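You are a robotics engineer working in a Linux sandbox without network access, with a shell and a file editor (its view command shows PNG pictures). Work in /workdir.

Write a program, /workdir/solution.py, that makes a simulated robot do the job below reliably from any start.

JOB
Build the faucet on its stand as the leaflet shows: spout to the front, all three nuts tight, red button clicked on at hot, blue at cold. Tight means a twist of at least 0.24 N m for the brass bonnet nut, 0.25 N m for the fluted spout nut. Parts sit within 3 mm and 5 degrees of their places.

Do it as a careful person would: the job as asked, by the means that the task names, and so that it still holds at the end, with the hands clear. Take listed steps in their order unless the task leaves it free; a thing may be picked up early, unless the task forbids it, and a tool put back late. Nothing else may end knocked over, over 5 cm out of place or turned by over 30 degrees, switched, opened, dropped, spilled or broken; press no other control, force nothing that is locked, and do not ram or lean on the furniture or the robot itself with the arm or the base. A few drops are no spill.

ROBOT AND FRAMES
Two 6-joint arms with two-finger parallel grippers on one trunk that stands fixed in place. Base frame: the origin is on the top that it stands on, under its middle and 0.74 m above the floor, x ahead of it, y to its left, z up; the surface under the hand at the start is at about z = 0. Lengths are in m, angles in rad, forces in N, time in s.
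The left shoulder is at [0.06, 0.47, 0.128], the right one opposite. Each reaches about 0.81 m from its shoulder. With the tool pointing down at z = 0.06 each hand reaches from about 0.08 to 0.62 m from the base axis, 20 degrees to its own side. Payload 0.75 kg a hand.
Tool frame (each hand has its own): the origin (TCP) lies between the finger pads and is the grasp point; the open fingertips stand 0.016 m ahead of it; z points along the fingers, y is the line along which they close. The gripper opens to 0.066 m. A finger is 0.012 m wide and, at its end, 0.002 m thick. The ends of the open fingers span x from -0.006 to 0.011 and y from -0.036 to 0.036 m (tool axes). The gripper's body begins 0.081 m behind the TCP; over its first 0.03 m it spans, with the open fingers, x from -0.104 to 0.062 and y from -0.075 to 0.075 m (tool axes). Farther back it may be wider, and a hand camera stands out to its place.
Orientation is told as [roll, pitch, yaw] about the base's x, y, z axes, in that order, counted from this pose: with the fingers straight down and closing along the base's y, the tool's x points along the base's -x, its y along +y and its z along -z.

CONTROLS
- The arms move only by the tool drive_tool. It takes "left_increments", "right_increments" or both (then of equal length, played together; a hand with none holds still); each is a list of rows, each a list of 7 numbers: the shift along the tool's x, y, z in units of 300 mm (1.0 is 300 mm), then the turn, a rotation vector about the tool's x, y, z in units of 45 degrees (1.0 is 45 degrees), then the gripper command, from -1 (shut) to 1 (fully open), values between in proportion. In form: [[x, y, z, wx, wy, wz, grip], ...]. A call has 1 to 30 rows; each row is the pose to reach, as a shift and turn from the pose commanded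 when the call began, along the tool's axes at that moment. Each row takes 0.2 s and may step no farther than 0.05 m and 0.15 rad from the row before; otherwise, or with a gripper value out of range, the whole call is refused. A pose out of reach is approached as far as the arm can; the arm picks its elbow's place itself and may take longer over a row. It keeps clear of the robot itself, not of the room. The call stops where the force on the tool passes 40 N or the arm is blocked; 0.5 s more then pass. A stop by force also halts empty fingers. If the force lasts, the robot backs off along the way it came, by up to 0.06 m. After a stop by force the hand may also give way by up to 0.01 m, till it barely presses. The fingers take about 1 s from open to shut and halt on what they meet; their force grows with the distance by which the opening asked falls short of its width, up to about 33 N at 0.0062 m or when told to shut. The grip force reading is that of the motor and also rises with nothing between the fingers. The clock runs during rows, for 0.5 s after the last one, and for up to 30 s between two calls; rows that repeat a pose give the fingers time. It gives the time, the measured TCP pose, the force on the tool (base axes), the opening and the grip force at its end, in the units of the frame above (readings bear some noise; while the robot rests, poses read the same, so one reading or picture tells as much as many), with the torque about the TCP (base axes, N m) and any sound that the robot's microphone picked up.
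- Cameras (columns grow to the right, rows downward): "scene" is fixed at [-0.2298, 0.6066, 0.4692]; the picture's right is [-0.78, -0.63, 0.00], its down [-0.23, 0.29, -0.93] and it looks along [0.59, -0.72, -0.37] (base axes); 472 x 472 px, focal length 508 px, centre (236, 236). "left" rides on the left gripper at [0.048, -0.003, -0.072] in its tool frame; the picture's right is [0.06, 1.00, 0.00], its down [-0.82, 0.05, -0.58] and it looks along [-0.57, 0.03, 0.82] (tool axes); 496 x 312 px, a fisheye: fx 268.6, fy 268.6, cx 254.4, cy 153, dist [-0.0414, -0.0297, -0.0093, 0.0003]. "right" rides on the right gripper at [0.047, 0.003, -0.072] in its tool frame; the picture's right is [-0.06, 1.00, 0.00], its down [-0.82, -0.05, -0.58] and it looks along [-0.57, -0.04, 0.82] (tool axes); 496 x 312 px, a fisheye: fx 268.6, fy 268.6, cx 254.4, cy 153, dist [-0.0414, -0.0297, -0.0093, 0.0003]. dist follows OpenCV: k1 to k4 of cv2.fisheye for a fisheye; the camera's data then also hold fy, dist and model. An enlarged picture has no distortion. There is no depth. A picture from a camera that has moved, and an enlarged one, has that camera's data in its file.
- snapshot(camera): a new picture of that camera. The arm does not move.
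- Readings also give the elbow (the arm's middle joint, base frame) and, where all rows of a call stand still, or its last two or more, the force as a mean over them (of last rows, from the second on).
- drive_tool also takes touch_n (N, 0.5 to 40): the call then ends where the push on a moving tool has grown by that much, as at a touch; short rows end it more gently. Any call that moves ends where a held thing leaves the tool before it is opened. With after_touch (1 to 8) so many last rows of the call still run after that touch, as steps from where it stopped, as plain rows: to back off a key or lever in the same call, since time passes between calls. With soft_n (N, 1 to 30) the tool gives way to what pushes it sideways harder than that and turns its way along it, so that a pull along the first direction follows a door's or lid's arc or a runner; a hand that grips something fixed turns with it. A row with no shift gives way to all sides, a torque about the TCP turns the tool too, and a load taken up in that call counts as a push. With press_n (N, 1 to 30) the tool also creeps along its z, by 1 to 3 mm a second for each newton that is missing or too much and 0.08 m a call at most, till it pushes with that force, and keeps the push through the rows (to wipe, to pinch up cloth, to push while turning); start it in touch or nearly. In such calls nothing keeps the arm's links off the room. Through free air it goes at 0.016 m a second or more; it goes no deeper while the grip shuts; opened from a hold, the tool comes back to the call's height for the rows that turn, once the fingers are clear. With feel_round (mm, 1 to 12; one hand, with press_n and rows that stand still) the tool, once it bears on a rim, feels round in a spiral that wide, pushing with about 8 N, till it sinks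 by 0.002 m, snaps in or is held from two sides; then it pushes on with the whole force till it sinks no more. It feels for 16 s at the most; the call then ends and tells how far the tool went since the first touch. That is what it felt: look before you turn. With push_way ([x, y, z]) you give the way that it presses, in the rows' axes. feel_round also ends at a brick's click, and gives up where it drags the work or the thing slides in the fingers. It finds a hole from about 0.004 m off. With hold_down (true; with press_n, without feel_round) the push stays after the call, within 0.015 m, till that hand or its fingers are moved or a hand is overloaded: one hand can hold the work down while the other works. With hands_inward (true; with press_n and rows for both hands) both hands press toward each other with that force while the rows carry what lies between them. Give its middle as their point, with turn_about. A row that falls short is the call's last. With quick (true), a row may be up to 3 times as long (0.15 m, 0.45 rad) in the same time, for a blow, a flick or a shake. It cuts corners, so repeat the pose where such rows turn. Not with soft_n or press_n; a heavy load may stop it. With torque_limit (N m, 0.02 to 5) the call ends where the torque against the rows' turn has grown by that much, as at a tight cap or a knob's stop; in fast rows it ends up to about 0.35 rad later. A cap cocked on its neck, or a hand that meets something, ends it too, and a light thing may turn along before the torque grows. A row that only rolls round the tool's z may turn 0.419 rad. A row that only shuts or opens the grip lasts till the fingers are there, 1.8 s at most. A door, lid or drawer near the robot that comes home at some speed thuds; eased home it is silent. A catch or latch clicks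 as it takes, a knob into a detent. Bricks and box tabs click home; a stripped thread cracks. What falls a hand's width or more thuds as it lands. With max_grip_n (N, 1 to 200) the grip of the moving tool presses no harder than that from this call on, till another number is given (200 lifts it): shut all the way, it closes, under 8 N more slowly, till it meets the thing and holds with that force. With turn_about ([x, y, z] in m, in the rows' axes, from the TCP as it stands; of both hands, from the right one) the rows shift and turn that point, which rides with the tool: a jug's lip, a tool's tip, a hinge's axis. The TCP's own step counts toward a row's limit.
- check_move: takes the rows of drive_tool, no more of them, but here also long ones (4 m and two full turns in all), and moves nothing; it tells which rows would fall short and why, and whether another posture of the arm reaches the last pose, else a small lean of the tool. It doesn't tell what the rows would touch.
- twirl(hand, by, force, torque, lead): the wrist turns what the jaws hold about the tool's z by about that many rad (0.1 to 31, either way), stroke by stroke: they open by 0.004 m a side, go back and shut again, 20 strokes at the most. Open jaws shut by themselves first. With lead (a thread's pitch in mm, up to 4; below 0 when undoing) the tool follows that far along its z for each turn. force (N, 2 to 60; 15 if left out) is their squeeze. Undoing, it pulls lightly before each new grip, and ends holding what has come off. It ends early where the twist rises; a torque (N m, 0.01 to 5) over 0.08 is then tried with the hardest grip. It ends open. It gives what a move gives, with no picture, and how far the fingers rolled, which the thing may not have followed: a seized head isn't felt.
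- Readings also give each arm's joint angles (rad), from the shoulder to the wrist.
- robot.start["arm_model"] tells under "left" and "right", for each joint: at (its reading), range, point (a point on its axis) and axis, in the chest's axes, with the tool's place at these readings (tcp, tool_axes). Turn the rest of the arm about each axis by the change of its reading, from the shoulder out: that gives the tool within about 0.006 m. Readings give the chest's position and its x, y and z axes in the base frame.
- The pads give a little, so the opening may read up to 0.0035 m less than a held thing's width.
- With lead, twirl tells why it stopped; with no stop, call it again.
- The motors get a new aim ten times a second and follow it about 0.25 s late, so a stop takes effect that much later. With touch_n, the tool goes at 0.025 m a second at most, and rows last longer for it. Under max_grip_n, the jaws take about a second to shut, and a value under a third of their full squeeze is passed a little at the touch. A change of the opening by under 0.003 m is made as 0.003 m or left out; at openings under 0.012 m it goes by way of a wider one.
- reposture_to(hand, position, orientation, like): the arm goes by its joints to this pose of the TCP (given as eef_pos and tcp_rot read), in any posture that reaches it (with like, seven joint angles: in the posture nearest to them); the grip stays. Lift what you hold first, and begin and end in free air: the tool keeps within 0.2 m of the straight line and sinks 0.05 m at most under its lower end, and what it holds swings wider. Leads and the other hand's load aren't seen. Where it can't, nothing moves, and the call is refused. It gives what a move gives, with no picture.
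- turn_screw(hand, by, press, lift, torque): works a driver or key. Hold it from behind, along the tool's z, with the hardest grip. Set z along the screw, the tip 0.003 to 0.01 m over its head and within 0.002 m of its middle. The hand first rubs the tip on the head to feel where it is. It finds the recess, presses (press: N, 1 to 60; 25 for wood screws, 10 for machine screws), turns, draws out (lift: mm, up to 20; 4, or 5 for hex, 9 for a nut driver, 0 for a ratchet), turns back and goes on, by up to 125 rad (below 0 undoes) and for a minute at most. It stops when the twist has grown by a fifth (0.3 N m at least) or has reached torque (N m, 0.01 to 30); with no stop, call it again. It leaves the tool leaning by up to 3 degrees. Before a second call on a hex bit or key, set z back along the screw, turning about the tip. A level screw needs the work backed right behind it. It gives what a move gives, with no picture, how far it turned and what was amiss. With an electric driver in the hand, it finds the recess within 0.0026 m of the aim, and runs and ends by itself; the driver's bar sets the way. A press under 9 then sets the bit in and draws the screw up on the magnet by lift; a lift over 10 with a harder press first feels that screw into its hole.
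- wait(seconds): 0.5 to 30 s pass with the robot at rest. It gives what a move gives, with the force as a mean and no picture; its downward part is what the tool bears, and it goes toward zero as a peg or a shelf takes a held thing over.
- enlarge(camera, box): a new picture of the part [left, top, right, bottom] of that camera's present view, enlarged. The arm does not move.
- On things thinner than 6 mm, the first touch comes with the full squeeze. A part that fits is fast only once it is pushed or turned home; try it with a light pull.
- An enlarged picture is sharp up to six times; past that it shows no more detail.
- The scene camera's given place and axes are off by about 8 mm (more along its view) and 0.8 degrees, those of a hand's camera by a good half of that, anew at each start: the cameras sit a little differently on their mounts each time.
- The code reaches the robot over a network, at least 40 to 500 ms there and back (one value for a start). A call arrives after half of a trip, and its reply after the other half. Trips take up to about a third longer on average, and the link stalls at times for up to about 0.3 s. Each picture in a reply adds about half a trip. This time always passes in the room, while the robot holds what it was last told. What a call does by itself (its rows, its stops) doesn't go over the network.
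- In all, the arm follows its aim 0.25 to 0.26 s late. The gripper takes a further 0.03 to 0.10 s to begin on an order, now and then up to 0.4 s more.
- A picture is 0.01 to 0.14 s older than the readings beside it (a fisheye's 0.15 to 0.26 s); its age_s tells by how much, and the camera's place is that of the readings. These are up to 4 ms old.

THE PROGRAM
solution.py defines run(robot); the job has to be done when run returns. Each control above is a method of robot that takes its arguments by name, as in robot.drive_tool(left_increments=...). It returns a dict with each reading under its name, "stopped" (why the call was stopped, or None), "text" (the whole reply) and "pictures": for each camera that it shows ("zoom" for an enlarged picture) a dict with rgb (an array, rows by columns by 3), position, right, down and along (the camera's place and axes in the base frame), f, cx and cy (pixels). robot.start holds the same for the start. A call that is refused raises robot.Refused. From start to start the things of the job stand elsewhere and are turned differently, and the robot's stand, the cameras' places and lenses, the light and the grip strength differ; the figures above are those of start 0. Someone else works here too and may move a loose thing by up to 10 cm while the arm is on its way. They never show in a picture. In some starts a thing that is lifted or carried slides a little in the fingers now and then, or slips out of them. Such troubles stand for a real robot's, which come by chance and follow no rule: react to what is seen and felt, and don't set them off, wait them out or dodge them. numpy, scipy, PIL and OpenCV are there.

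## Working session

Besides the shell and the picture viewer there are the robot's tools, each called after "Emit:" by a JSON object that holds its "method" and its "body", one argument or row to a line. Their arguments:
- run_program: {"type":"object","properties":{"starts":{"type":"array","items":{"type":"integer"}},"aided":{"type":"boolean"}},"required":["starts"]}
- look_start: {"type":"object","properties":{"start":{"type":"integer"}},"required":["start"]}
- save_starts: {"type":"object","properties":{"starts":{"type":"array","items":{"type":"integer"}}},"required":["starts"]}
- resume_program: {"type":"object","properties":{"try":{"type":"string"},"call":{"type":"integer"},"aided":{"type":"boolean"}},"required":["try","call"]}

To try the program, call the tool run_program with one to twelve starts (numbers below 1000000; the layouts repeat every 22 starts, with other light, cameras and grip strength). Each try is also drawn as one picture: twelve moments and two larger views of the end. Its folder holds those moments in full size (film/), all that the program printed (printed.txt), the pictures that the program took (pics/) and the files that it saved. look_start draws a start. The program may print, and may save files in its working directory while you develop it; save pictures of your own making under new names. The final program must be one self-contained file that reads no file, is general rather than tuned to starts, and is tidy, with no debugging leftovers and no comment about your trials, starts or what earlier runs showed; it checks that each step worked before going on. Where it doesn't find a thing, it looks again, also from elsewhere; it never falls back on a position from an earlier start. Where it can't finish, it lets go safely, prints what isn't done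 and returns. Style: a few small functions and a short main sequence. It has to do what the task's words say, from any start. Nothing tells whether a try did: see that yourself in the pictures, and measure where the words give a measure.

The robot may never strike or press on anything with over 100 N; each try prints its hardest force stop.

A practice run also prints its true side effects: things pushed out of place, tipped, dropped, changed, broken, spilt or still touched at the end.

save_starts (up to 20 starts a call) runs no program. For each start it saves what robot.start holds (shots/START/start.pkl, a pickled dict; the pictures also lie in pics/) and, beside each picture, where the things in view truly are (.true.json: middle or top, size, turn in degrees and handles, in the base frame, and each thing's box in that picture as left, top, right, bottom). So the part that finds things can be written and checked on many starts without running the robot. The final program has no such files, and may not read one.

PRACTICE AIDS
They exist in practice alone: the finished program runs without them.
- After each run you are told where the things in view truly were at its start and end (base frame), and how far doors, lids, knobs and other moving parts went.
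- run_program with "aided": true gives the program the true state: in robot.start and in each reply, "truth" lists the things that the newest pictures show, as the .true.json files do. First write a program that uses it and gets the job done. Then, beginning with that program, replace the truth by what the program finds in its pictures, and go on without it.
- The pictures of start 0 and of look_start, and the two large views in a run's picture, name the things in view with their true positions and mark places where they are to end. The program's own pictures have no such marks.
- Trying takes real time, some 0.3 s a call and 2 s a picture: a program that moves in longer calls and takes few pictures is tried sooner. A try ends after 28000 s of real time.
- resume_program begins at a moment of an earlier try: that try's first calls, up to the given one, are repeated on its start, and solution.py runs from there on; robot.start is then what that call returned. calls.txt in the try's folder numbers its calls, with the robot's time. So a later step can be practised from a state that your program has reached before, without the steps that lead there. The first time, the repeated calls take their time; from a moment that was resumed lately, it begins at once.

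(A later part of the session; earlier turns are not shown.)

```bash
cd /workdir && wc -l src/*.py dev.py full.py && cat mk.sh full.py && cat src/a*.py src/b*.py
```

```text
  287 src/a_geometry.py
  130 src/b_shapes.py
  334 src/c_hand.py
  100 src/d_parts.py
  147 src/e_scene.py
  211 src/f_bench.py
  278 src/g_skills.py
  175 src/h_steps.py
  118 dev.py
   22 full.py
 1802 total
#!/bin/bash
# usage: mk.sh [experiment.py]   dev build;  mk.sh final  strips the lines marked #D
cd /workdir; cat src/[a-z]_*.py dev.py > lib.py
if [ "$1" = final ]; then cat src/[a-z]_*.py | grep -v '#D$' > solution.py; else cat lib.py "$@" > solution.py; fi; python3 -m py_compile solution.py

# dev: go on after a failed step, so that later steps are tried too
import traceback
def run(robot):
    robot = Spy(robot); bench = Bench(robot)
    find_stand(bench); calibrate(bench)
    for step in STEPS:
        checkpoint(bench, step)
        try:
            do_step(bench, step)
        except Exception as e:
            log('  STEP FAILED', repr(e), '' if isinstance(e, Trouble) else traceback.format_exc())
            try: free_hand(bench)
            except Exception as e: log('  FREE FAILED', repr(e)); bench.busy.load = None
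            if step.kind in (deck_plate,): break
            bench.fitted.append(Part(step.kind, step.place(step.seat - step.thread, step.yaws[0])))
        try:
            set_straight(bench, {spout_nut: spout, handle: handle, blue_button: handle}.get(step.kind))
        except Exception as e:
            log('  STRAIGHT FAILED', repr(e), '' if isinstance(e, Trouble) else traceback.format_exc())
    bench.park()
    log('== END t=%.0f' % max(h.reply['time'] for h in bench.hands), time.strftime('%H:%M:%S'))
"""Builds the faucet on its stand with two arms, guided by the hand cameras and by touch."""
from contextlib import suppress
from dataclasses import dataclass, replace
from functools import lru_cache

import cv2
import numpy as np
from scipy.ndimage import gaussian_filter1d
from scipy.optimize import linprog
from scipy.spatial.transform import Rotation

cv2.setNumThreads(1)
MM, DEGREE = 0.001, np.pi / 180
BACK, LEFT, UP = np.eye(3)


class Trouble(Exception):
    """A step did not work out."""


# ---------------------------------------------------------------- poses

def turn(vector):
    return cv2.Rodrigues(np.asarray(vector, float))[0]


def pose(position=(0, 0, 0), rotation=np.eye(3)):
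    matrix = np.eye(4)
    matrix[:3, :3], matrix[:3, 3] = rotation, position
    return matrix


def nudged(matrix, step):
    """The pose shifted by step[:3] and turned by step[3:] about its own origin."""
    return pose(matrix[:3, 3] + step[:3], turn(step[3:]) @ matrix[:3, :3])


def gap(a, b):
    """The step that nudges pose a into pose b."""
    return np.r_[b[:3, 3] - a[:3, 3], Rotation.from_matrix(b[:3, :3] @ a[:3, :3].T).as_rotvec()]


def raised(matrix, height):
    return pose(matrix[:3, 3] + height * UP, matrix[:3, :3])


def placed(matrix, points):
    return points @ matrix[:3, :3].T + matrix[:3, 3]


def pointing(yaw, lean=0.0):
    """Tool axes with the camera facing along yaw and the fingers leaning out that way."""
    return turn(yaw * UP) @ turn([0, -lean, 0]) @ np.diag([-1.0, 1.0, -1.0])


def upright(x, y, z, yaw=0.0):
    return pose((x, y, z), turn(yaw * UP))


def bearing(vector):
    return np.arctan2(vector[1], vector[0])


def wrapped(angle, period=2 * np.pi):
    return (angle + period / 2) % period - period / 2


def tilt(matrix):
    """The angle between a pose's z axis and the vertical."""
    return np.arccos(np.clip(matrix[2, 2], -1, 1))


def lattice(reach, step, *axes):
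    """Shifts along the axes, up to reach either way."""
    ticks = np.arange(-round(reach / step), round(reach / step) + 1) * step
    return np.stack(np.meshgrid(*[ticks] * len(axes)), -1).reshape(-1, len(axes)) @ np.array(axes, float)


def invert(matrix):
    return pose(-matrix[:3, 3] @ matrix[:3, :3], matrix[:3, :3].T)


def spread(*deviations):
    """A covariance from standard deviations."""
    return np.diag(np.hstack(deviations) ** 2.0)


def unit(vectors):
    return vectors / (np.linalg.norm(vectors, axis=-1, keepdims=True) + 1e-12)


def slopes(function, size, step=1e-5):
    """Value and Jacobian of a vector function at zero."""
    value = function(np.zeros(size))
    return value, np.stack([(function(e * step) - value) / step for e in np.eye(size)], -1)


# ---------------------------------------------------------------- pictures

def camera_pose(picture):
    axes = np.array([picture['right'], picture['down'], picture['along']]).T
    return pose(picture['position'], Rotation.from_matrix(axes).as_matrix())


class View:
    """An undistorted picture with its camera's pose in the kit's frame."""

    def __init__(self, picture, camera, fingers=()):
        self.rgb = picture['rgb'].astype(np.float32)
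        self.f, self.centre = picture['f'], np.array([picture['cx'], picture['cy']]) - 0.5
        self.camera, self.grains = camera, {}
        self.clear = np.zeros(self.rgb.shape[:2], np.uint8)
        self.clear[3:-3, 3:-3] = 1
        for corners in fingers:
            hull = cv2.convexHull(self.pixels(corners, np.eye(4)).round().astype(np.int32))
            cv2.fillConvexPoly(self.clear, hull, 0)

    @property
    def eye(self):
        return self.camera[:3, 3]

    def pixels(self, points, camera=None):
        camera = self.camera if camera is None else camera
        local = (points - camera[:3, 3]) @ camera[:3, :3]
        return np.clip(self.centre + self.f * local[..., :2] / np.maximum(local[..., 2:], 1e-4), -2e4, 2e4)

    def colours(self, pixels):
        return cv2.remap(self.rgb, pixels.astype(np.float32), None, cv2.INTER_LINEAR, borderMode=cv2.BORDER_REPLICATE)

    def shows(self, pixels):
        x, y = np.clip(pixels.round().astype(int), 0, np.array(self.clear.shape[::-1]) - 1).T
        return self.clear[y, x].T > 0

    def trace(self, points, along, camera=None):
        """An outline's pixels and its normals there."""
        at = self.pixels(points, camera)
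        run = unit(self.pixels(points + 1e-5 * along, camera) - at)
        return at, run[..., ::-1] * [-1, 1]

    def grain(self, blur):
        """How clearly an edge runs through each pixel, as a vector at twice its normal's angle."""
        if blur not in self.grains:
            smooth = cv2.GaussianBlur(self.rgb, None, 0.7)
            dx, dy = (cv2.Sobel(smooth, -1, *order, scale=1 / 8) for order in ((1, 0), (0, 1)))
            grain = np.dstack([(dx * dx - dy * dy).sum(2), 2 * (dx * dy).sum(2)]) * self.clear[..., None]
            grain /= (dx * dx + dy * dy).sum(2, keepdims=True) + 40
            self.grains[blur] = np.dstack([cv2.GaussianBlur(grain, None, blur), self.clear])
        return self.grains[blur]

    def agreement(self, points, along, shifts, slack):
        """For each shift of an outline: how much of it runs along edges (within about slack), and how much is in view."""
        middle, axes = shifts.mean(0), self.camera[:3, :3]
        _, normal = self.trace(points + middle, along)
        a, b = (shifts @ axes).astype(np.float32), ((points - self.eye) @ axes).astype(np.float32)
        scale = np.float32(self.f) / np.maximum(a[:, 2:] + b[:, 2], np.float32(MM))
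        x, y = ((a[:, k:k + 1] + b[:, k]) * scale + np.float32(self.centre[k]) for k in (0, 1))
        blur = max(0.6, round(2 * slack * float(np.median(scale[0]))) / 2)
        weights = np.zeros((len(points), 3, 2), np.float32)
        weights[:, 0, 0], weights[:, 1, 0], weights[:, 2, 1] = normal[:, 0] ** 2 - normal[:, 1] ** 2, 2 * normal.prod(1), 1
        grain = cv2.remap(self.grain(blur), x, y, cv2.INTER_LINEAR)
        return (grain.reshape(len(shifts), -1) @ weights.reshape(-1, 2)).T / len(points)

    def edges(self, at, normal, tint, reach):
        """How far along each normal the strongest edge lies, and its strength.

        An outline runs anticlockwise round what it bounds; tint weighs the colours so that this is
        the brighter side, or is zero where any change of colour will do.
        """
        offsets = np.arange(-np.ceil(reach.max()) - 2, np.ceil(reach.max()) + 2.1, 0.5)
        across = at[:, None] + offsets[:, None] * normal[:, None]
        change = -2 * gaussian_filter1d(self.colours(across), 1.6, axis=1, order=1)
        score = np.where(tint.any(1)[:, None], (change * tint[:, None]).sum(2), np.linalg.norm(change, axis=2))
        peaks = (score >= np.roll(score, 1, 1)) & (score > np.roll(score, -1, 1)) & (abs(offsets) <= reach[:, None])
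        merit = np.where(peaks & self.shows(across), score * np.exp(-(offsets / reach[:, None]) ** 2), 0)
        best, rows = np.clip(merit.argmax(1), 1, len(offsets) - 2), np.arange(len(at))
        before, peak, after = (score[rows, best + k] for k in (-1, 0, 1))
        offset = offsets[best] + np.clip(0.25 * (before - after) / np.minimum(before - 2 * peak + after, -1e-6), -0.5, 0.5)
        return offset, np.where(merit[rows, best] > 0, peak, 0)


def fit(view, outline, camera_at, doubt, farthest=45, bent=lambda points, step: points):
    """Lays an outline onto the view's edges.

    camera_at(step) is the camera's pose in the outline's frame, bent(points, step) tells where the outline's points then lie,
    and doubt is the covariance of step.
    Gives the step, the information that the edges hold about it, and the share of them that fit.
    """
    prior, step = np.linalg.inv(doubt), np.zeros(len(doubt))
    for narrowing in (1, 1, 0.6, 0.35, 0.2, 0.1, 0.05, 0):
        camera = camera_at(step)
        lines = outline(camera[:3, 3])
        seen = view.shows(view.pixels(lines[0], camera))
        if seen.sum() < 15:
            return 0 * step, 0 * doubt, 0.0
        points, along, tint = (column[seen] for column in lines)
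        at, normal = view.trace(bent(points, step), along, camera)
        _, jacobian = slopes(lambda more: (view.pixels(bent(points, step + more), camera_at(step + more)) * normal).sum(1), len(step))
        reach = 2 + np.minimum(3 * np.sqrt(((jacobian @ doubt) * jacobian).sum(1)), farthest) * narrowing
        offset, strength = view.edges(at, normal, tint, reach)
        more = 0 * step
        for _ in range(8):
            trust = 3 * (strength > 7) / (1 + (3 * (jacobian @ more - offset) / reach) ** 2) ** 2
            information = (jacobian.T * trust) @ jacobian
            more = np.linalg.solve(information + prior, (jacobian.T * trust) @ offset - prior @ step)
        step = step + more
    return step, information, np.mean((strength > 7) & (abs(offset) < 0.8))


def segments(corners, spacing):
    """Points and direction along each stretch of a broken line."""
    for a, b in zip(corners, corners[1:]):
        count = int(np.linalg.norm(b - a) / spacing) + 1
        yield a + (np.arange(count)[:, None] + 0.5) / count * (b - a), unit(b - a)


def joined(lines):
    """Points, directions and tints of several lines as one outline."""
    return [np.vstack([np.broadcast_to(line[k], line[0].shape) for line in lines]).astype(float) for k in range(3)]


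# ---------------------------------------------------------------- the board and the stand
# The kit's frame: origin on the bench under the middle of the stand, x to the back, y toward HOT.
# The stand may slide a little on the board; the frame goes with the stand.

BOARD_TOP, STAND_TOP = 12 * MM, 42.5 * MM
BOARD = np.array([-87.4, 177.3, -350, 350]) * MM
STAND = np.array([-55.05, 55.05, -150.1, 150.1]) * MM
HOT, MIDDLE, COLD = 101.6 * MM, 0.0, -101.6 * MM
STAND_BEVEL = 2.5 * MM
LABELS = ((np.array([-51.7, -33.3, 76.5, 126.8]) * MM, STAND_TOP, (1, -1, 0)),
          (np.array([-51.7, -33.3, -126.8, -76.5]) * MM, STAND_TOP, (-1, 0, 1)),
          (np.array([-87.3, -63.5, -325.5, -205.2]) * MM, BOARD_TOP, (-0.3, 0.3, 1)))


def sides(rectangle, height):
    """Points, direction and outward normal of each side of a level rectangle."""
    x0, x1, y0, y1 = rectangle
    corners = np.c_[[x0, x1, x1, x0, x0], [y0, y0, y1, y1, y0], [height] * 5]
    return [(points, along, np.cross(along, UP)) for points, along in segments(corners, 4 * MM)]


def kit_outline(eye):
    """The edges of board, stand and labels as seen from the eye: points, directions and tints."""
    lines = []
    for points, along, out in sides(BOARD, BOARD_TOP):
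        lines.append((points * [1, 1, (eye - points[0]) @ out < 0], along, (1, 0, -1)))
    for points, along, out in sides(STAND, STAND_TOP):
        beyond, above = (eye - points[0]) @ out, eye[2] - STAND_TOP
        if beyond < 0:
            lines.append((points + STAND_BEVEL * (unit(out * above - UP * beyond) - out - UP), along, (-1, 0, 1)))
    lines += [(points, along, tint) for rectangle, height, tint in LABELS for points, along, _ in sides(rectangle, height)]
    return joined(lines)


def slid(x, y, yaw):
    return upright(x, y, 0, yaw)


def with_board_slid(points, slide):
    return np.where(points[:, 2:] < 2 * BOARD_TOP, placed(slid(*slide), points), points)


def overhead(view, xs, ys, height):
    """The picture laid out on a level plane, and where it shows that plane."""
    pixels = view.pixels(np.stack(np.broadcast_arrays(xs[:, None], ys[None], height), -1))
    return view.colours(pixels), view.shows(pixels)


def find_kit(view):
    """The kit's rough pose in the frame of the view's camera pose, by the look of the stand; or None."""
    cell = 4 * MM
    xs, ys = np.arange(0, 0.7, cell), np.arange(-0.5, 0.5, cell)
    rgb, shown = overhead(view, xs, ys, STAND_TOP)
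    chroma = np.dstack([rgb[..., 0] - rgb[..., 2], rgb[..., 0] - rgb[..., 1]]) / (rgb.sum(2, keepdims=True) + 30)
    chroma = (chroma * shown[..., None]).astype(np.float32)
    grid = np.stack(np.meshgrid(*[np.arange(-45, 46) * cell] * 2, indexing='ij'), -1)
    best = (0.45, None)
    for yaw in np.radians(np.arange(-180, 180, 4)):
        x, y = (grid @ turn(yaw * UP)[:2, :2]).transpose(2, 0, 1)
        pattern = np.zeros((*x.shape, 2), np.float32)
        for (x0, x1, y0, y1), colour in ((BOARD * 2, (-0.15, -0.08)), (BOARD, (0.2, 0.08)), (STAND, (0, 0)),
                                         (LABELS[0][0], (0.3, 0.3)), (LABELS[1][0], (-0.3, -0.1))):
            pattern[(x0 < x) & (x < x1) & (y0 < y) & (y < y1)] = colour
        _, score, _, (column, row) = cv2.minMaxLoc(cv2.matchTemplate(chroma, pattern, cv2.TM_CCOEFF_NORMED))
        if score > best[0]:
            best = (score, pose((xs[row + 45], ys[column + 45], 0), turn(yaw * UP)))
    return best[1]


# ---------------------------------------------------------------- the parts' shapes

def circle(radius, height, count=6):
    angles = np.arange(count) * 2 * np.pi / count
    return np.c_[radius * np.cos(angles), radius * np.sin(angles), np.full(count, height)]


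class Solid:
    """A solid of revolution. Its profile (r, z in mm) runs outward, up, and back in; frame places its axis.

    Smooth corners of the profile show only against the background, plain ones not at all.
    """

    def __init__(self, *profile, frame=np.eye(4), smooth=(), plain=()):
        self.profile, self.frame, self.smooth, self.plain = np.array(profile) * MM, frame, smooth, plain
        self.normals = unit(np.roll(self.profile, -1, 0) - self.profile)[:, ::-1] * [1, -1]
        self.section = np.zeros((400, 200), np.uint8)
        cv2.fillPoly(self.section, [(np.array(profile) * 4).round().astype(np.int32) + [0, 1]], 1)
        self.section[:, 1:] = cv2.erode(self.section, np.ones((3, 3), np.uint8))[:, 1:]

    def holds(self, points):
        x, y, z = np.moveaxis(placed(invert(self.frame), points) * (4 / MM), -1, 0)
        return self.section[np.clip(z + 1.5, 0, 399).astype(int), np.minimum(np.hypot(x, y) + 0.5, 199).astype(int)] > 0

    def skin(self):
        """Points all over its surface."""
        profile = np.vstack([self.profile, *(points for points, _ in segments(self.profile, 3 * MM))])
        return placed(self.frame, np.vstack([circle(r, z, int(r / (0.4 * MM)) + 1) for r, z in profile]))

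    def lines(self, eye, spacing):
        """Its rims and flanks as seen from the eye."""
        eye = placed(invert(self.frame), eye)
        distance, lines = max(np.hypot(*eye[:2]), MM), []
        for k, (r, z) in enumerate(self.profile):
            if r == 0 or k in self.plain:
                continue
            out = circle(1, 0, int(2 * np.pi * r / spacing))
            before, after = (nr * (out @ eye - r) + nz * (eye[2] - z) > 0 for nr, nz in self.normals[[k - 1, k]])
            out = out[(before != after) | (before & (k not in self.smooth))]
            lines.append((out * r + z * UP, np.cross(UP, out)))
            (nr, nz), (r1, z1) = self.normals[k], self.profile[(k + 1) % len(self.profile)]
            cosine = (r - nz * (eye[2] - z) / nr) / distance if nr > 0.05 else 1
            for angle in (bearing(eye) + sign * np.arccos(cosine) for sign in (1, -1) if abs(cosine) < 1):
                out = np.array([np.cos(angle), np.sin(angle), 0])
                lines += segments([out * r + z * UP, out * r1 + z1 * UP], spacing)
        return [(placed(self.frame, points), along @ self.frame[:3, :3].T, 0) for points, along in lines]


class Shape:
    """Solids, broken lines and unseen bulk (mm), with the origin in the middle of the part's foot."""

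    def __init__(self, *solids, wires=(), bulk=()):
        self.solids, self.wires = solids, [np.array(wire) * MM for wire in wires]
        self.cloud = np.vstack([*(solid.skin() for solid in solids), *self.wires, np.reshape(bulk, (-1, 3)) * MM])
        self.size = np.linalg.norm(self.cloud, axis=1).max()
        self.round = len(solids) == 1 and not wires

    def outline(self, eye, spacing=1.2 * MM):
        lines = [(points, along, 0) for wire in self.wires for points, along in segments(wire, spacing)]
        lines = joined(lines + [line for solid in self.solids for line in solid.lines(eye, spacing)])
        rays = lines[0][:, None] + unit(eye - lines[0])[:, None] * np.geomspace(0.7 * MM, 60 * MM, 24)[:, None]
        hidden = np.any([solid.holds(rays).any(1) for solid in self.solids], 0)
        return [column[~hidden] for column in lines]


def match(view, shape, place, shifts, turns, slack=0.5 * MM):
    """The shape's pose that suits the view best, within the shifts and turns from place, and how clearly it shows there."""
    def clarity(at, shifts):
        points, along, _ = shape.outline(placed(invert(at), view.eye))
        agreeing, seen = view.agreement(placed(at, points), along @ at[:3, :3].T, shifts, slack)
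        return agreeing / np.maximum(seen, 0.3)

    scores = np.array([clarity(nudged(place, np.r_[0, 0, 0, vector]), shifts) - 0.05 * np.linalg.norm(vector) for vector in turns])
    scores -= 0.06 * np.linalg.norm(shifts, axis=1) / abs(shifts).max()
    best_turn, best_shift = np.unravel_index(scores.argmax(), scores.shape)
    place = nudged(place, np.r_[shifts[best_shift], turns[best_turn]])
    pixels = view.f * slack / np.linalg.norm(place[:3, 3] - view.eye)
    doubt = spread([0.01 * MM] * 3, [0.02 if shape.size > 0.1 else 1e-4] * 3)
    doubt[:3, :3] += shifts.T @ shifts / len(shifts)
    doubt[3:, 3:] += turns.T @ turns / len(turns)
    step, _, _ = fit(view, shape.outline, lambda more: invert(nudged(place, more)) @ view.camera, doubt, farthest=2 * pixels + 1)
    place = nudged(place, step)
    return place, clarity(place, np.zeros((1, 3)))[0]


@lru_cache(None)
def rough_outline(shape, direction):
    return shape.outline(0.25 * unit(np.array(direction)), 2.2 * MM)[:2]


def hexagon(flats, height):
    return circle(flats / np.sqrt(3), height)[np.arange(7) % 6]


def arm_of_cross(k):
    frame = pose(11 * MM * UP, turn(k * np.pi / 2 * UP) @ turn([0, np.pi / 2, 0]))
    return Solid((0, 9), (4, 10), (3.5, 19), (6, 25), (6, 28), (3.5, 31), (0, 31), frame=frame, smooth=range(7))


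def rod(start, end, radius):
    """A round rod between two points (x, z)."""
    run = np.subtract(end, start)
    frame = pose(np.insert(start, 1, 0) * MM, turn([0, np.arctan2(*run), 0]))
    return Solid((0, 0), (radius, 0), (radius, np.hypot(*run)), (0, np.hypot(*run)), frame=frame, smooth=[1], plain=[2])


def hole_of_plate(y):
    return Solid((13.7, 11.5), (20, 11.5), (20, 14), (13.7, 14), frame=pose((0, y, 0)), plain=(0, 1, 2))


PLATE = Shape(*map(hole_of_plate, (HOT, MIDDLE, COLD)),
              bulk=[(x, y, z) for x in range(-28, 29, 2) for y in range(-130, 131, 2) for z in (0, 14) if np.hypot(x, max(abs(y) - 102, 0)) <= 28])
SIDE_POST = Shape(Solid((0, 0), (13, 0), (13, 28.5), (12, 31.5), (9.7, 31.5), (9.7, 2), (0, 2), smooth=[2]))
MIDDLE_POST = Shape(Solid((0, 0), (13, 0), (13, 73.7), (12, 76.7), (7.4, 76.7), (7.4, 52), (0, 52), smooth=[2]))
STEM = Shape(Solid((0, 0), (4, 0), (4, 17), (3, 20), (0, 20), smooth=[2], plain=[1]))
CARTRIDGE = Shape(Solid((0, 0), (9, 0), (9, 23), (12, 23), (12, 27), (4, 27), (4, 67), (3, 70), (0, 70), smooth=[6]))
GASKET = Shape(Solid((4.6, 0), (12.5, 0), (12.5, 2.5), (4.6, 2.5)))
BONNET = Shape(Solid((13, 0), (16, 0), (16, 20), (14.4, 22), (4.7, 22), (4.7, 18.5), (13, 18.5), plain=(0, 1, 2, 3, 6)),
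               wires=[hexagon(32, 0), hexagon(32, 20), hexagon(29.2, 22), *zip(hexagon(32, 0)[1:], hexagon(32, 20)[1:])])
DOME = Shape(Solid((0, 0), (26.3, 0), (26.3, 2), (24.2, 4), (23.8, 24), (22.7, 30), (19.5, 34.2), (15, 36.5), (4.9, 38), (4.9, 30), (0, 30),
                   smooth=(4, 5, 6, 7), plain=[9]))
HANDLE = Shape(Solid((4.3, 0), (10.5, 0), (10.5, 18), (8.8, 20), (4.3, 20)), *map(arm_of_cross, range(4)))
RING = Shape(Solid((13.5, 0), (19.5, 0), (19.5, 3.3), (18.8, 4), (13.5, 4), smooth=[2]))
DIVERTER = Shape(Solid((0, 0), (6.5, 0), (6.5, 9), (4, 9), (4, 18), (6.5, 18), (6.5, 35), (5.5, 36), (0, 36), smooth=[6]))
CAP = Shape(Solid((0, 0), (19.1, 0), (19.1, 20), (17.9, 23.3), (11, 28), (0, 29), smooth=(2, 4)))
BUTTON = Shape(Solid((0, 0), (10.4, 0), (10.4, 9.2), (9.8, 11.6), (0, 13.8), smooth=[2]))
HUB = Solid((13.7, 0), (20, 0), (20, 40), (18, 42), (13.7, 42), plain=[0])
SPOUT = Shape(HUB, rod((19, 20), (48, 22), 7.8), rod((48, 22), (132, 62), 7.8), rod((132, 62), (150, 61), 7.8), rod((160, 28), (160, 46), 10))
```

```bash
cd /workdir && cat src/c*.py src/d*.py
```

```text
# ---------------------------------------------------------------- the arms

JOINTS = [0, 1, 3, 4, 5, 6]
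OPEN = 66 * MM
WRIST, REACH = 0.2, 0.596
TOUCH = 13  # N: more than the joints' friction shows in the force
STIFFNESS = np.array([200, 200, 320, 90, 70, 14.0])
PLAY = np.array([3, 17, 6.8, 2.5, 3, 3.3]) / 1000
# One finger, from its pad's face outward (tool axes): as two convex pieces, and the edge of its tip.
FINGER = np.array([[[-3.8, -0.4, 16.8], [7.6, -0.4, 16.8], [-3.8, 2.8, 16.8], [7.6, 2.8, 16.8],
                    [-11, -0.4, -25], [19, -0.4, -25], [-11, 22, -25], [19, 22, -25]],
                   [[-11, 2, -20], [19, 2, -20], [-11, 22, -20], [19, 22, -20],
                    [-14, 2, -58], [19, 2, -58], [-14, 50, -50], [19, 50, -45]]]) * MM
FINGERTIP = np.array([[7, 0, 16.3], [-3.2, 0, 16.3], [-6.7, 0, -5]]) * MM


@lru_cache(None)
def gripper(opening):
    """Points on the fingers, the gripper's body and the camera, in the tool's frame; the fingertips come first."""
    fingers = [(x, sign * (opening / MM / 2 + y), 16.5 - back) for back in range(0, 97, 6) for sign in (1, -1)
               for x in np.linspace(max(-4 - 0.17 * back, -14), min(8 + 0.27 * back, 19), 5)
               for y in np.linspace(0, min(2.8 + 0.46 * back, 42), 3)]
    body = [(x, y, z) for x in np.linspace(-104, 62, 15) for y in np.linspace(-75, 75, 13) for z in (-81, -115)]
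    camera = [(x, y, z) for x in (32, 45, 58, 70) for y in (-22, -7, 7, 22) for z in (-60, -85)]
    return np.array(fingers + body + camera) * MM


class Chain:
    """An arm's kinematics as the motors tell them, in the base frame."""

    def __init__(self, start, side):
        model, chest = start['arm_model'][side], pose(start['chest position'], np.array(start['chest axes']).T)
        self.zero, self.range = np.array(model['at'])[JOINTS], np.array(model['range'])[JOINTS]
        self.points = placed(chest, np.array(model['point'])[JOINTS])
        self.axes = unit(np.array(model['axis'])[JOINTS] @ chest[:3, :3].T)
        self.tool = chest @ pose(model['tcp'], Rotation.from_matrix(np.array(model['tool_axes']).T).as_matrix())

    def forward(self, angles):
        """The tool's pose and the Jacobian."""
        moved, points, axes = np.eye(4), [], []
        for point, axis, angle in zip(self.points, self.axes, angles - self.zero):
            points.append(placed(moved, point))
            axes.append(moved[:3, :3] @ axis)
            rotation = turn(axis * angle)
            moved = moved @ pose(point - rotation @ point, rotation)
        tool = moved @ self.tool
        return tool, np.vstack([np.cross(axes, tool[:3, 3] - np.array(points)).T, np.transpose(axes)])

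    def inverse(self, goal, angles, forward=None):
        """Joint angles for a pose, or None where it is out of reach."""
        for _ in range(40):
            tool, jacobian = (forward or self.forward)(angles)
            miss = gap(tool, goal)
            if abs(miss).max() < 2e-5:
                return angles if abs(angles[5]) < self.range[5, 1] else None
            step = np.linalg.solve(jacobian.T @ jacobian + 1e-6 * np.eye(6), jacobian.T @ miss)
            angles = angles + step * min(1, 0.4 / abs(step).max())
            angles = np.r_[np.clip(angles[:5], *self.range[:5].T), wrapped(angles[5])]
        return None


class Hand:
    """An arm with its gripper and camera. It works in the kit's frame and learns its own errors.

    The errors are: joint offsets (0-5), sag (6-7), the camera's mount (8-13), the base's place (14-17),
    the board's slide under the stand (18-20) and a rest (21-26) that holds only near where it was seen.
    """

    SLIDE = np.array([0.5, 0.5, 1.5]) * MM
    REST = np.array([0.7, 0.7, 0.7, 2, 2, 1.5]) * MM

    def __init__(self, robot, side):
        self.robot, self.side, self.chain = robot, side, Chain(robot.start, side)
        self.outward = 1 if side == 'left' else -1
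        self.seat = self.mount = invert(self.chain.tool) @ camera_pose(robot.start['pictures'][side])
        self.lens = robot.start['pictures'][side]
        self.kit = np.eye(4)
        self.errors = np.zeros(27)
        self.doubt = spread(0.03, 0.015, 0.015, 0.05, 0.02, 0.05, 0.03, 0.03, [0.004] * 3, [0.006] * 3,
                            0.03, 0.03, 0.002, 0.08, self.SLIDE, self.REST)
        self.angles = self.order = self.chain.zero
        self.bias, self.lessons, self.old_bias = np.zeros(6), 0, None
        self.opening, self.load, self.grip, self.snaps = OPEN, None, None, 0
        self.note(robot.start)

    # ---- where the hand is

    def base(self, errors):
        return slid(*errors[18:21]) @ upright(*errors[14:18]) @ invert(self.kit)

    def camera(self, errors=None, angles=None):
        errors, angles = self.errors if errors is None else errors, self.angles if angles is None else angles
        forearm = 0.3 * np.cos(angles[1] + angles[2] - 1.37)
        sag = np.array([0, errors[6] * (0.306 * np.sin(angles[1] + 0.196) + forearm - 0.45), errors[7] * (forearm - 0.3), 0, 0, 0])
        tool = self.base(errors) @ self.chain.forward(angles + errors[:6] + sag)[0]
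        return nudged(tool, errors[21:]) @ nudged(self.mount, errors[8:14])

    def true_forward(self, angles):
        axes = self.base(self.errors)[:3, :3]
        return self.camera(angles=angles) @ invert(self.seat), np.kron(np.eye(2), axes) @ self.chain.forward(angles)[1]

    @property
    def tool(self):
        return self.true_forward(self.angles)[0]

    def angles_for(self, goal, near=None):
        return self.chain.inverse(goal, self.angles if near is None else near, self.true_forward)

    @property
    def shoulder(self):
        return placed(self.base(self.errors), self.chain.points[1])

    def arm(self, tool):
        """From the shoulder to the wrist, for a pose of the tool."""
        return placed(tool, -WRIST * UP) - self.shoulder

    def within_reach(self, tool):
        """The pose, drawn in toward the shoulder if need be."""
        arm = self.arm(tool)
        excess = np.hypot(*arm[:2]) - np.sqrt(REACH ** 2 - arm[2] ** 2)
        return pose(tool[:3, 3] - max(excess, 0) * unit(arm * [1, 1, 0]), tool[:3, :3])

    def above(self, goal):
        return self.tool[2, 3] - goal[2, 3]

    def note(self, reply):
        """Takes in the readings of a reply."""
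        self.reply, side = reply, self.side
        self.width, self.force = reply[side + '_width'], np.array(reply[side + '_wrist_force'])
        self.twist = reply[side + '_moment'][2]
        rotation = Rotation.from_euler('xyz', reply[side + '_tcp_rot']).as_matrix() @ pointing(0)
        self.arrive(pose(reply[side + '_eef_pos'], rotation), np.array(reply[side + '_joint angles'])[JOINTS])

    def arrive(self, tool, near):
        """Follows the hand to a read pose; the farther it went, the less of the local rest holds."""
        angles = self.chain.inverse(tool, near)
        angles = near if angles is None else angles
        keep = np.ones(27)
        keep[21:] = np.exp(-np.linalg.norm((angles - self.angles) * [1, 1, 0.6, 1, 0.6, 0.3]) / 0.6)
        self.errors = self.errors * keep
        self.doubt = self.doubt * np.outer(keep, keep) + np.diag(np.r_[np.zeros(21), self.REST ** 2] * (1 - keep ** 2))
        self.angles = angles

    # ---- seeing

    def fingers(self):
        """The fingers' pieces in the camera's frame."""
        to_camera = invert(self.seat)
        return [placed(to_camera, (piece + [0, self.width / 2, 0]) * [1, sign, 1]) for piece in FINGER for sign in (1, -1)]

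    def picture(self, box, hidden=()):
        picture = self.robot.enlarge(camera=self.side, box=[float(edge) for edge in box])['pictures']['zoom']
        return View(picture, self.camera(), [*self.fingers(), *hidden])

    def close_up(self, points, margin=10 * MM):
        """An enlarged picture of the points, as far as they lie round the fingers."""
        camera, lens = self.camera(), self.lens
        local = (points - camera[:3, 3]) @ camera[:3, :3]
        matrix = np.array([[lens['f'], 0, lens['cx']], [0, lens['fy'], lens['cy']], [0, 0, 1]])
        pixels = cv2.fisheye.projectPoints(local[None], np.zeros(3), np.zeros(3), matrix, np.array(lens['dist']))[0][0]
        margin *= lens['f'] / np.linalg.norm(local, axis=1).min()
        return self.picture([*np.clip(pixels.min(0) - margin, (100, 0), (370, 270)), *np.clip(pixels.max(0) + margin, (140, 40), (410, 310))])

    def locate(self):
        """Finds where the hand truly is from the kit's edges in a wide picture; returns that, or None if they did not show."""
        view = self.picture([60, 0, 450, 220], [placed(invert(self.seat), self.load.cloud())] if self.load else [])
        slide = self.errors[18:21]
        self.doubt[18:21, 18:21] += spread(self.SLIDE)

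        def mismatch(errors):
            return np.r_[gap(view.camera, self.camera(errors)), errors[18:21] - slide]

        _, jacobian = slopes(lambda more: mismatch(self.errors + more), 27)
        for widening in (1, 9, 50):
            rest = spread([0.2 * MM] * 3, [0.001] * 3, [0] * 3) * widening
            step, information, share = fit(view, kit_outline, lambda more: nudged(view.camera, more[:6]),
                                           jacobian @ self.doubt @ jacobian.T * widening + rest,
                                           bent=lambda points, more: with_board_slid(points, slide + more[6:]))
            if share > 0.4:
                break
        else:
            log('  LOCATE FAILED %.2f' % share, keep(view, 'locate'))  #D
            return None
        if widening > 1 or np.linalg.norm(step[:3]) > 2.5 * MM or share < 0.55: log('   locate', widening, '%.2f' % share, mm(step[:6]))  #D
        self.doubt[21:, 21:] += rest[:6, :6]
        doubt = jacobian @ self.doubt @ jacobian.T
        gain = self.doubt @ jacobian.T @ np.linalg.inv(doubt)
        self.doubt = self.doubt - gain @ (doubt - np.linalg.inv(np.linalg.inv(doubt) + information)) @ gain.T
        view.camera, slide = nudged(view.camera, step[:6]), slide + step[6:]
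        for _ in range(3):
            self.errors = self.errors - gain @ mismatch(self.errors)
        return view

    def find_fingertips(self):
        """How well the open fingertips show, and how the camera sits by that."""
        view, guess = self.picture([120, 20, 390, 290]), nudged(self.mount, self.errors[8:14])
        view.clear[3:-3, 3:-3] = 1
        tips = [(FINGERTIP[::sign] + [0, self.width / 2, 0]) * [1, sign, 1] for sign in (1, -1)]
        outline = joined([(points, along, -0.6) for tip in tips for points, along in segments(tip, 0.5 * MM)])
        step, _, share = fit(view, lambda eye: outline, lambda more: nudged(guess, more), spread([2.5 * MM] * 3, 0.001, 0.001, 0.007))
        log('   tips %.2f' % share, mm(step))  #D
        return share, nudged(guess, step)

    # ---- moving

    def send(self, orders, **options):
        """Drives through joint orders; tells whether nothing stopped it."""
        queue, haste = [], 3 if 'quick' in options else 1
        for before, order in zip([self.order, *orders], orders):
            step = gap(self.chain.forward(before)[0], self.chain.forward(order)[0])
            count = int(max(np.linalg.norm(step[:3]) / 0.044, np.linalg.norm(step[3:]) / 0.145) / haste) + 1
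            queue += [before + (order - before) * (k + 1) / count for k in range(count)]
        for first in range(0, len(queue), 30):
            start, batch = invert(self.chain.forward(self.order)[0]), queue[first:first + 30]
            steps = [gap(np.eye(4), start @ self.chain.forward(order)[0]) for order in batch]
            rows = [[*map(float, step / ([0.3] * 3 + [np.pi / 4] * 3)), 2 * self.opening / OPEN - 1] for step in steps]
            self.note(self.robot.drive_tool(**{self.side + '_increments': rows}, **options))
            trace_call(self, batch)  #D
            self.order = batch[-1]
            self.snaps += 'snap' in self.reply['text'] or 'click' in self.reply['text']
            if self.reply['stopped']:
                self.order, self.old_bias = self.angles, self.bias if self.old_bias is None else self.old_bias
                return False
        return True

    def restate(self):
        """A stop leaves the commanded pose known only roughly; in free air this sets it anew."""
        if self.old_bias is None:
            return
        self.bias, self.old_bias = self.old_bias, None
        self.order = np.clip(self.angles + self.lead(self.angles), *self.chain.range.T)
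        tool = self.chain.forward(self.order)[0]
        before = self.tool  #D
        self.note(self.robot.reposture_to(hand=self.side, position=tool[:3, 3].tolist(), like=np.insert(self.order, 2, 0).tolist(),
                                          orientation=Rotation.from_matrix(tool[:3, :3] @ pointing(0).T).as_euler('xyz').tolist()))
        log('   restate', mm(gap(before, self.tool)), self.force)  #D

    def learn(self, angles, shares):
        """Makes up for a share of how far the hand has ended from joint angles, along and about each axis."""
        jacobian = self.chain.forward(angles)[1]
        self.bias = self.bias + np.linalg.solve(jacobian, shares * (jacobian @ (angles - self.angles)))

    def lead(self, angles, way=np.zeros(6), press=0):
        """How far the order has to run ahead of joints that turn that way while the hand presses down."""
        lever = self.chain.forward(angles)[1][2]
        lead = self.bias + way * PLAY - press * lever / STIFFNESS
        lead[1] += (lever[1] + 0.4) * (0.035 - 0.027 * way[1]) - 0.0057
        return lead

    def follow(self, path, press=None, way=np.zeros(6), **options):
        """Goes through joint angles. In free air (no press) it learns from how far it ends off."""
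        orders, last = [], self.angles
        for angles in path:
            turning = abs(angles - last) > 5e-4
            way, last = np.where(turning, np.sign(angles - last), way), np.where(turning, angles, last)
            orders.append(np.clip(last + self.lead(last, way, press or 0), *self.chain.range.T))
        done = self.send([(self.order + orders[0]) / 2, *orders, orders[-1]], **options)
        if done and press is None and self.force[2] < TOUCH:
            self.lessons += 1
            self.learn(last, np.maximum([0.3, 0.3, 0.5, 0.5, 0.5, 0.3], 1 / self.lessons))
        return done

    def path(self, goals, pace):
        """Joint angles along straight lines through the poses."""
        start, path = self.tool, [self.angles]
        for goal in goals:
            step = gap(start, goal)
            count = int(max(np.linalg.norm(step[:3]) / pace, np.linalg.norm(step[3:]) / 0.11)) + 1
            for k in range(count):
                path.append(self.angles_for(nudged(start, step * (k + 1) / count), path[-1]))
                if path[-1] is None:
                    raise Trouble('a place is out of reach')
            start = goal
        return path[1:]

    def move(self, *goals, pace=30 * MM, press=None):
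        if not self.follow(self.path(goals, pace), press):
            raise Trouble(f'the {self.side} hand was stopped: {self.reply["stopped"]}')

    def settle(self, goal, slack):
        """Goes to a pose gently, and again while it ends too high or more than slack to the side; a touch from below ends it."""
        trace = []  #D
        for _ in range(8):
            self.move(goal, pace=4 * MM)
            trace.append('%.1f/%.1f' % (np.linalg.norm(gap(goal, self.tool)[:2]) / MM, self.above(goal) / MM))  #D
            if self.force[2] > TOUCH or self.above(goal) < 0.8 * MM and np.linalg.norm(gap(goal, self.tool)[:2]) < slack:
                break
        log('   settle', *trace)  #D

    def inch(self, aim, most, way=1, clear=np.inf):
        """Steps down (or up) to just past aim, or until most newtons move the hand no farther.

        Down to the height clear above aim it is free, and steers for the line through aim.
        """
        push, snaps, step = 0, self.snaps, 3 * MM
        trace = []  #D
        while push <= most and way * self.above(aim) > -2 * MM and self.snaps == snaps:
            height = self.above(aim)
            angles = self.path([raised(aim, height - way * step)], 1)[-1]
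            order = angles + self.lead(angles, way * self.downward(), way * push)
            if not self.send([(self.order + order) / 2, order]):
                self.check_stop()
                break
            if self.above(aim) > clear:
                self.learn(angles, np.array([0.4, 0.4, 0, 0, 0, 0]))
            gone = way * (height - self.above(aim))
            trace.append('%.1f/%.0f' % (self.above(aim) / MM, self.force[2]) + ('~%.1f' % (np.linalg.norm(gap(aim, self.tool)[:2]) / MM)) * int(clear < 1))  #D
            push = max(0, push + 4 * (gone < step / 2) - 2 * (gone > 1.5 * step))
            if self.force[2] > 32 and gone < 0.6 * MM:
                break
        if trace: log('   sink' if way > 0 else '   up', most, ' '.join(trace if len(trace) < 8 else trace[:2] + ['..'] + trace[-4:]), mm(gap(aim, self.tool))[:2])  #D

    def check_stop(self):
        """A stop by force is no trouble while pressing; any other is."""
        if 'force' not in self.reply['stopped']:
            raise Trouble(f'the {self.side} hand was stopped: {self.reply["stopped"]}')

    def rise(self, height, pace=5 * MM):
        self.move(self.within_reach(raised(self.tool, height)), pace=pace, press=0)

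    def jaws(self, opening):
        self.opening = opening
        self.send([self.order])
        self.send([self.order] * 2)

    def holding(self):
        """Whether the fingers are as far apart as their grip on the load should leave them."""
        return abs(self.width - self.opening) > MM and abs(self.width / MM - self.grip.width) < self.grip.give

    def downward(self):
        """The way that the joints turn when the hand sinks."""
        return np.clip(2 * np.linalg.solve(self.true_forward(self.angles)[1], [0, 0, -1, 0, 0, 0]), -1, 1)


# ---------------------------------------------------------------- the kinds of part
# A colour is a list of ranges of log(R/G), log(B/G) and log(G), in hundredths, against the board's wood.

CHROME = [((-32, 10, -90), (12, 46, 90))]
BRASS = [((-12, -150, -90), (30, -22, 90)), ((-26, 12, 10), (0, 42, 90))]
WHITE = [((-28, 8, 5), (0, 42, 90))]
BLACK = [((-32, -8, -250), (16, 55, -72))]
BRICK = [((34, -6, -85), (72, 26, -15))]
GREEN = [((-110, -35, -100), (-45, 18, 45))]
RED = [((74, 12, -170), (160, 62, -40))]
BLUE = [((-110, 68, -110), (-46, 150, 10))]


@dataclass(frozen=True, eq=False)
class Grip:
    """How the fingers hold a part (mm and degrees, in the part's frame)."""
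    low: float
    approach: float
    width: float
    release: float
    shut: float = 0
    give: float = 3
    along: float = 0
    aside: float = 0
    spins: tuple = tuple(range(0, 360, 15))
    pitches: tuple = (0, 4, -4, 8, -8, 12, -12, 17, -17, 22, -22)

    def tool(self, spin, pitch):
        """The tool's pose, with the fingertips' lower corner at the height low."""
        axes = pointing(spin * DEGREE, pitch * DEGREE)
        height = self.low + 4 * np.cos(pitch * DEGREE) + 5.5 * abs(np.sin(pitch * DEGREE))
        return pose((np.array([self.along, 0, height]) - axes @ [1.9, self.aside, 12]) * MM, axes)


@dataclass(frozen=True, eq=False)
class Kind:
    """A kind of part: how it looks and may lie about, and how the fingers fit it, press on its face, carry it and turn it."""
    name: str
    shape: Shape
    colour: list
    spots: np.ndarray
    clarity: float
    grip: Grip
    face: Grip
    count: int = 1
    rests: tuple = (np.eye(4),)
    carry: Grip = None
    lever: Grip = None
    falls: tuple = ()
    droop: float = 0


def rests(yaws=(0,), pitch=0, height=0):
    """Poses in which a part may rest on a level top."""
    return tuple(pose(height * MM * UP, turn(yaw * DEGREE * UP) @ turn(pitch * DEGREE * LEFT)) for yaw in yaws)


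def face(height, opening):
    """The fingertips set on a part's top, on both sides of what sticks out of it."""
    return Grip(height, opening, 0, opening + 9, pitches=(0, 4, 8, 12))


deck_plate = Kind('deck plate', PLATE, CHROME, np.array([(x, y, 12) for x in (-19, 19) for y in (-110, -40, 40, 110)]), 0.3,
                  Grip(1.5, 66, 55, 66, spins=(90, 270)), face(14, 31), rests=rests(np.arange(0, 180, 1.5)),
                  carry=Grip(2.5, 26, 14, 26, aside=21, spins=(90, 270)))
seal_ring = Kind('seal ring', RING, BLACK, circle(16.5, 4, 8), 0.3, Grip(-3, 52, 39, 50, shut=38.8, spins=tuple(range(0, 360, 30))),
                 face(4, 31), 2, rests() + rests(height=8))
FREE_RING = replace(seal_ring.grip, shut=37.4)
red_button = Kind('red button', BUTTON, RED, circle(4, 12), 0.35, Grip(3, 33, 19.6, 33), face(13.5, 0))
blue_button = replace(red_button, name='blue button', colour=BLUE, clarity=0.25)
gasket = Kind('gasket', GASKET, BRICK, circle(8.5, 2.5), 0.3, Grip(-2, 37, 24, 36), face(2.5, 13), 2, rests() + rests(height=8.4))
diverter = Kind('diverter', DIVERTER, GREEN, np.outer([21, 25, 29, 33], UP), 0.15, Grip(24, 27, 11.5, 24), face(36, 0),
                rests=rests() + rests(range(0, 360, 10), 90, 6.5), carry=Grip(28, 17.5, 11.5, 20))
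cartridge = Kind('cartridge', CARTRIDGE, WHITE, circle(8, 25), 0.25, Grip(28.5, 24, 7, 22), face(27, 13), 2,
                 falls=rests(range(0, 360, 6), 92, 12))
bonnet_nut = Kind('bonnet nut', BONNET, BRASS, circle(10, 22), 0.25, Grip(6, 46, 31, 46, spins=tuple(range(0, 360, 60))), face(22, 14), 2,
                  rests(range(0, 60, 10)))
dome = Kind('dome', DOME, CHROME, circle(13, 36), 0.35, Grip(10, 64, 49, 62), face(37.7, 14), 2)
between_arms = Grip(5, 30, 23, 30, give=4, spins=(45, 135, 225, 315))
handle = Kind('handle', HANDLE, CHROME, np.r_[circle(26, 14, 4), circle(17, 13, 4)], 0.18, between_arms, face(20, 12), 2,
              rests(range(0, 90, 6)), lever=between_arms)
spout = Kind('spout', SPOUT, CHROME, np.r_[circle(16, 42, 4), [(x, 0, z) for x, z in ((35, 24), (60, 30), (90, 45), (120, 60), (145, 64))]], 0.2,
             Grip(32.5, 54, 39.6, 54, spins=(90, 270), pitches=(0, 4, -4, 8, -8)), face(42, 31),
             rests=sum((rests(range(0, 360, 2), pitch, pitch / 3) for pitch in (3, 7, 11, 15)), ()), droop=11,
             carry=Grip(17, 34, 15, 36, along=55, spins=(0, 180)), lever=Grip(38, 34, 15, 30, along=100, spins=(0, 180)))
spout_nut = Kind('spout nut', CAP, CHROME, circle(9, 27), 0.28, Grip(8, 52, 37, 50), face(29, 0))

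# The kinds that are surest to be known come first.
KINDS = (deck_plate, seal_ring, red_button, blue_button, gasket, diverter, cartridge, bonnet_nut, dome, handle, spout, spout_nut)


@dataclass(eq=False)
class Part:
    kind: Kind
    place: np.ndarray

    def cloud(self):
        return placed(self.place, self.kind.shape.cloud)
```

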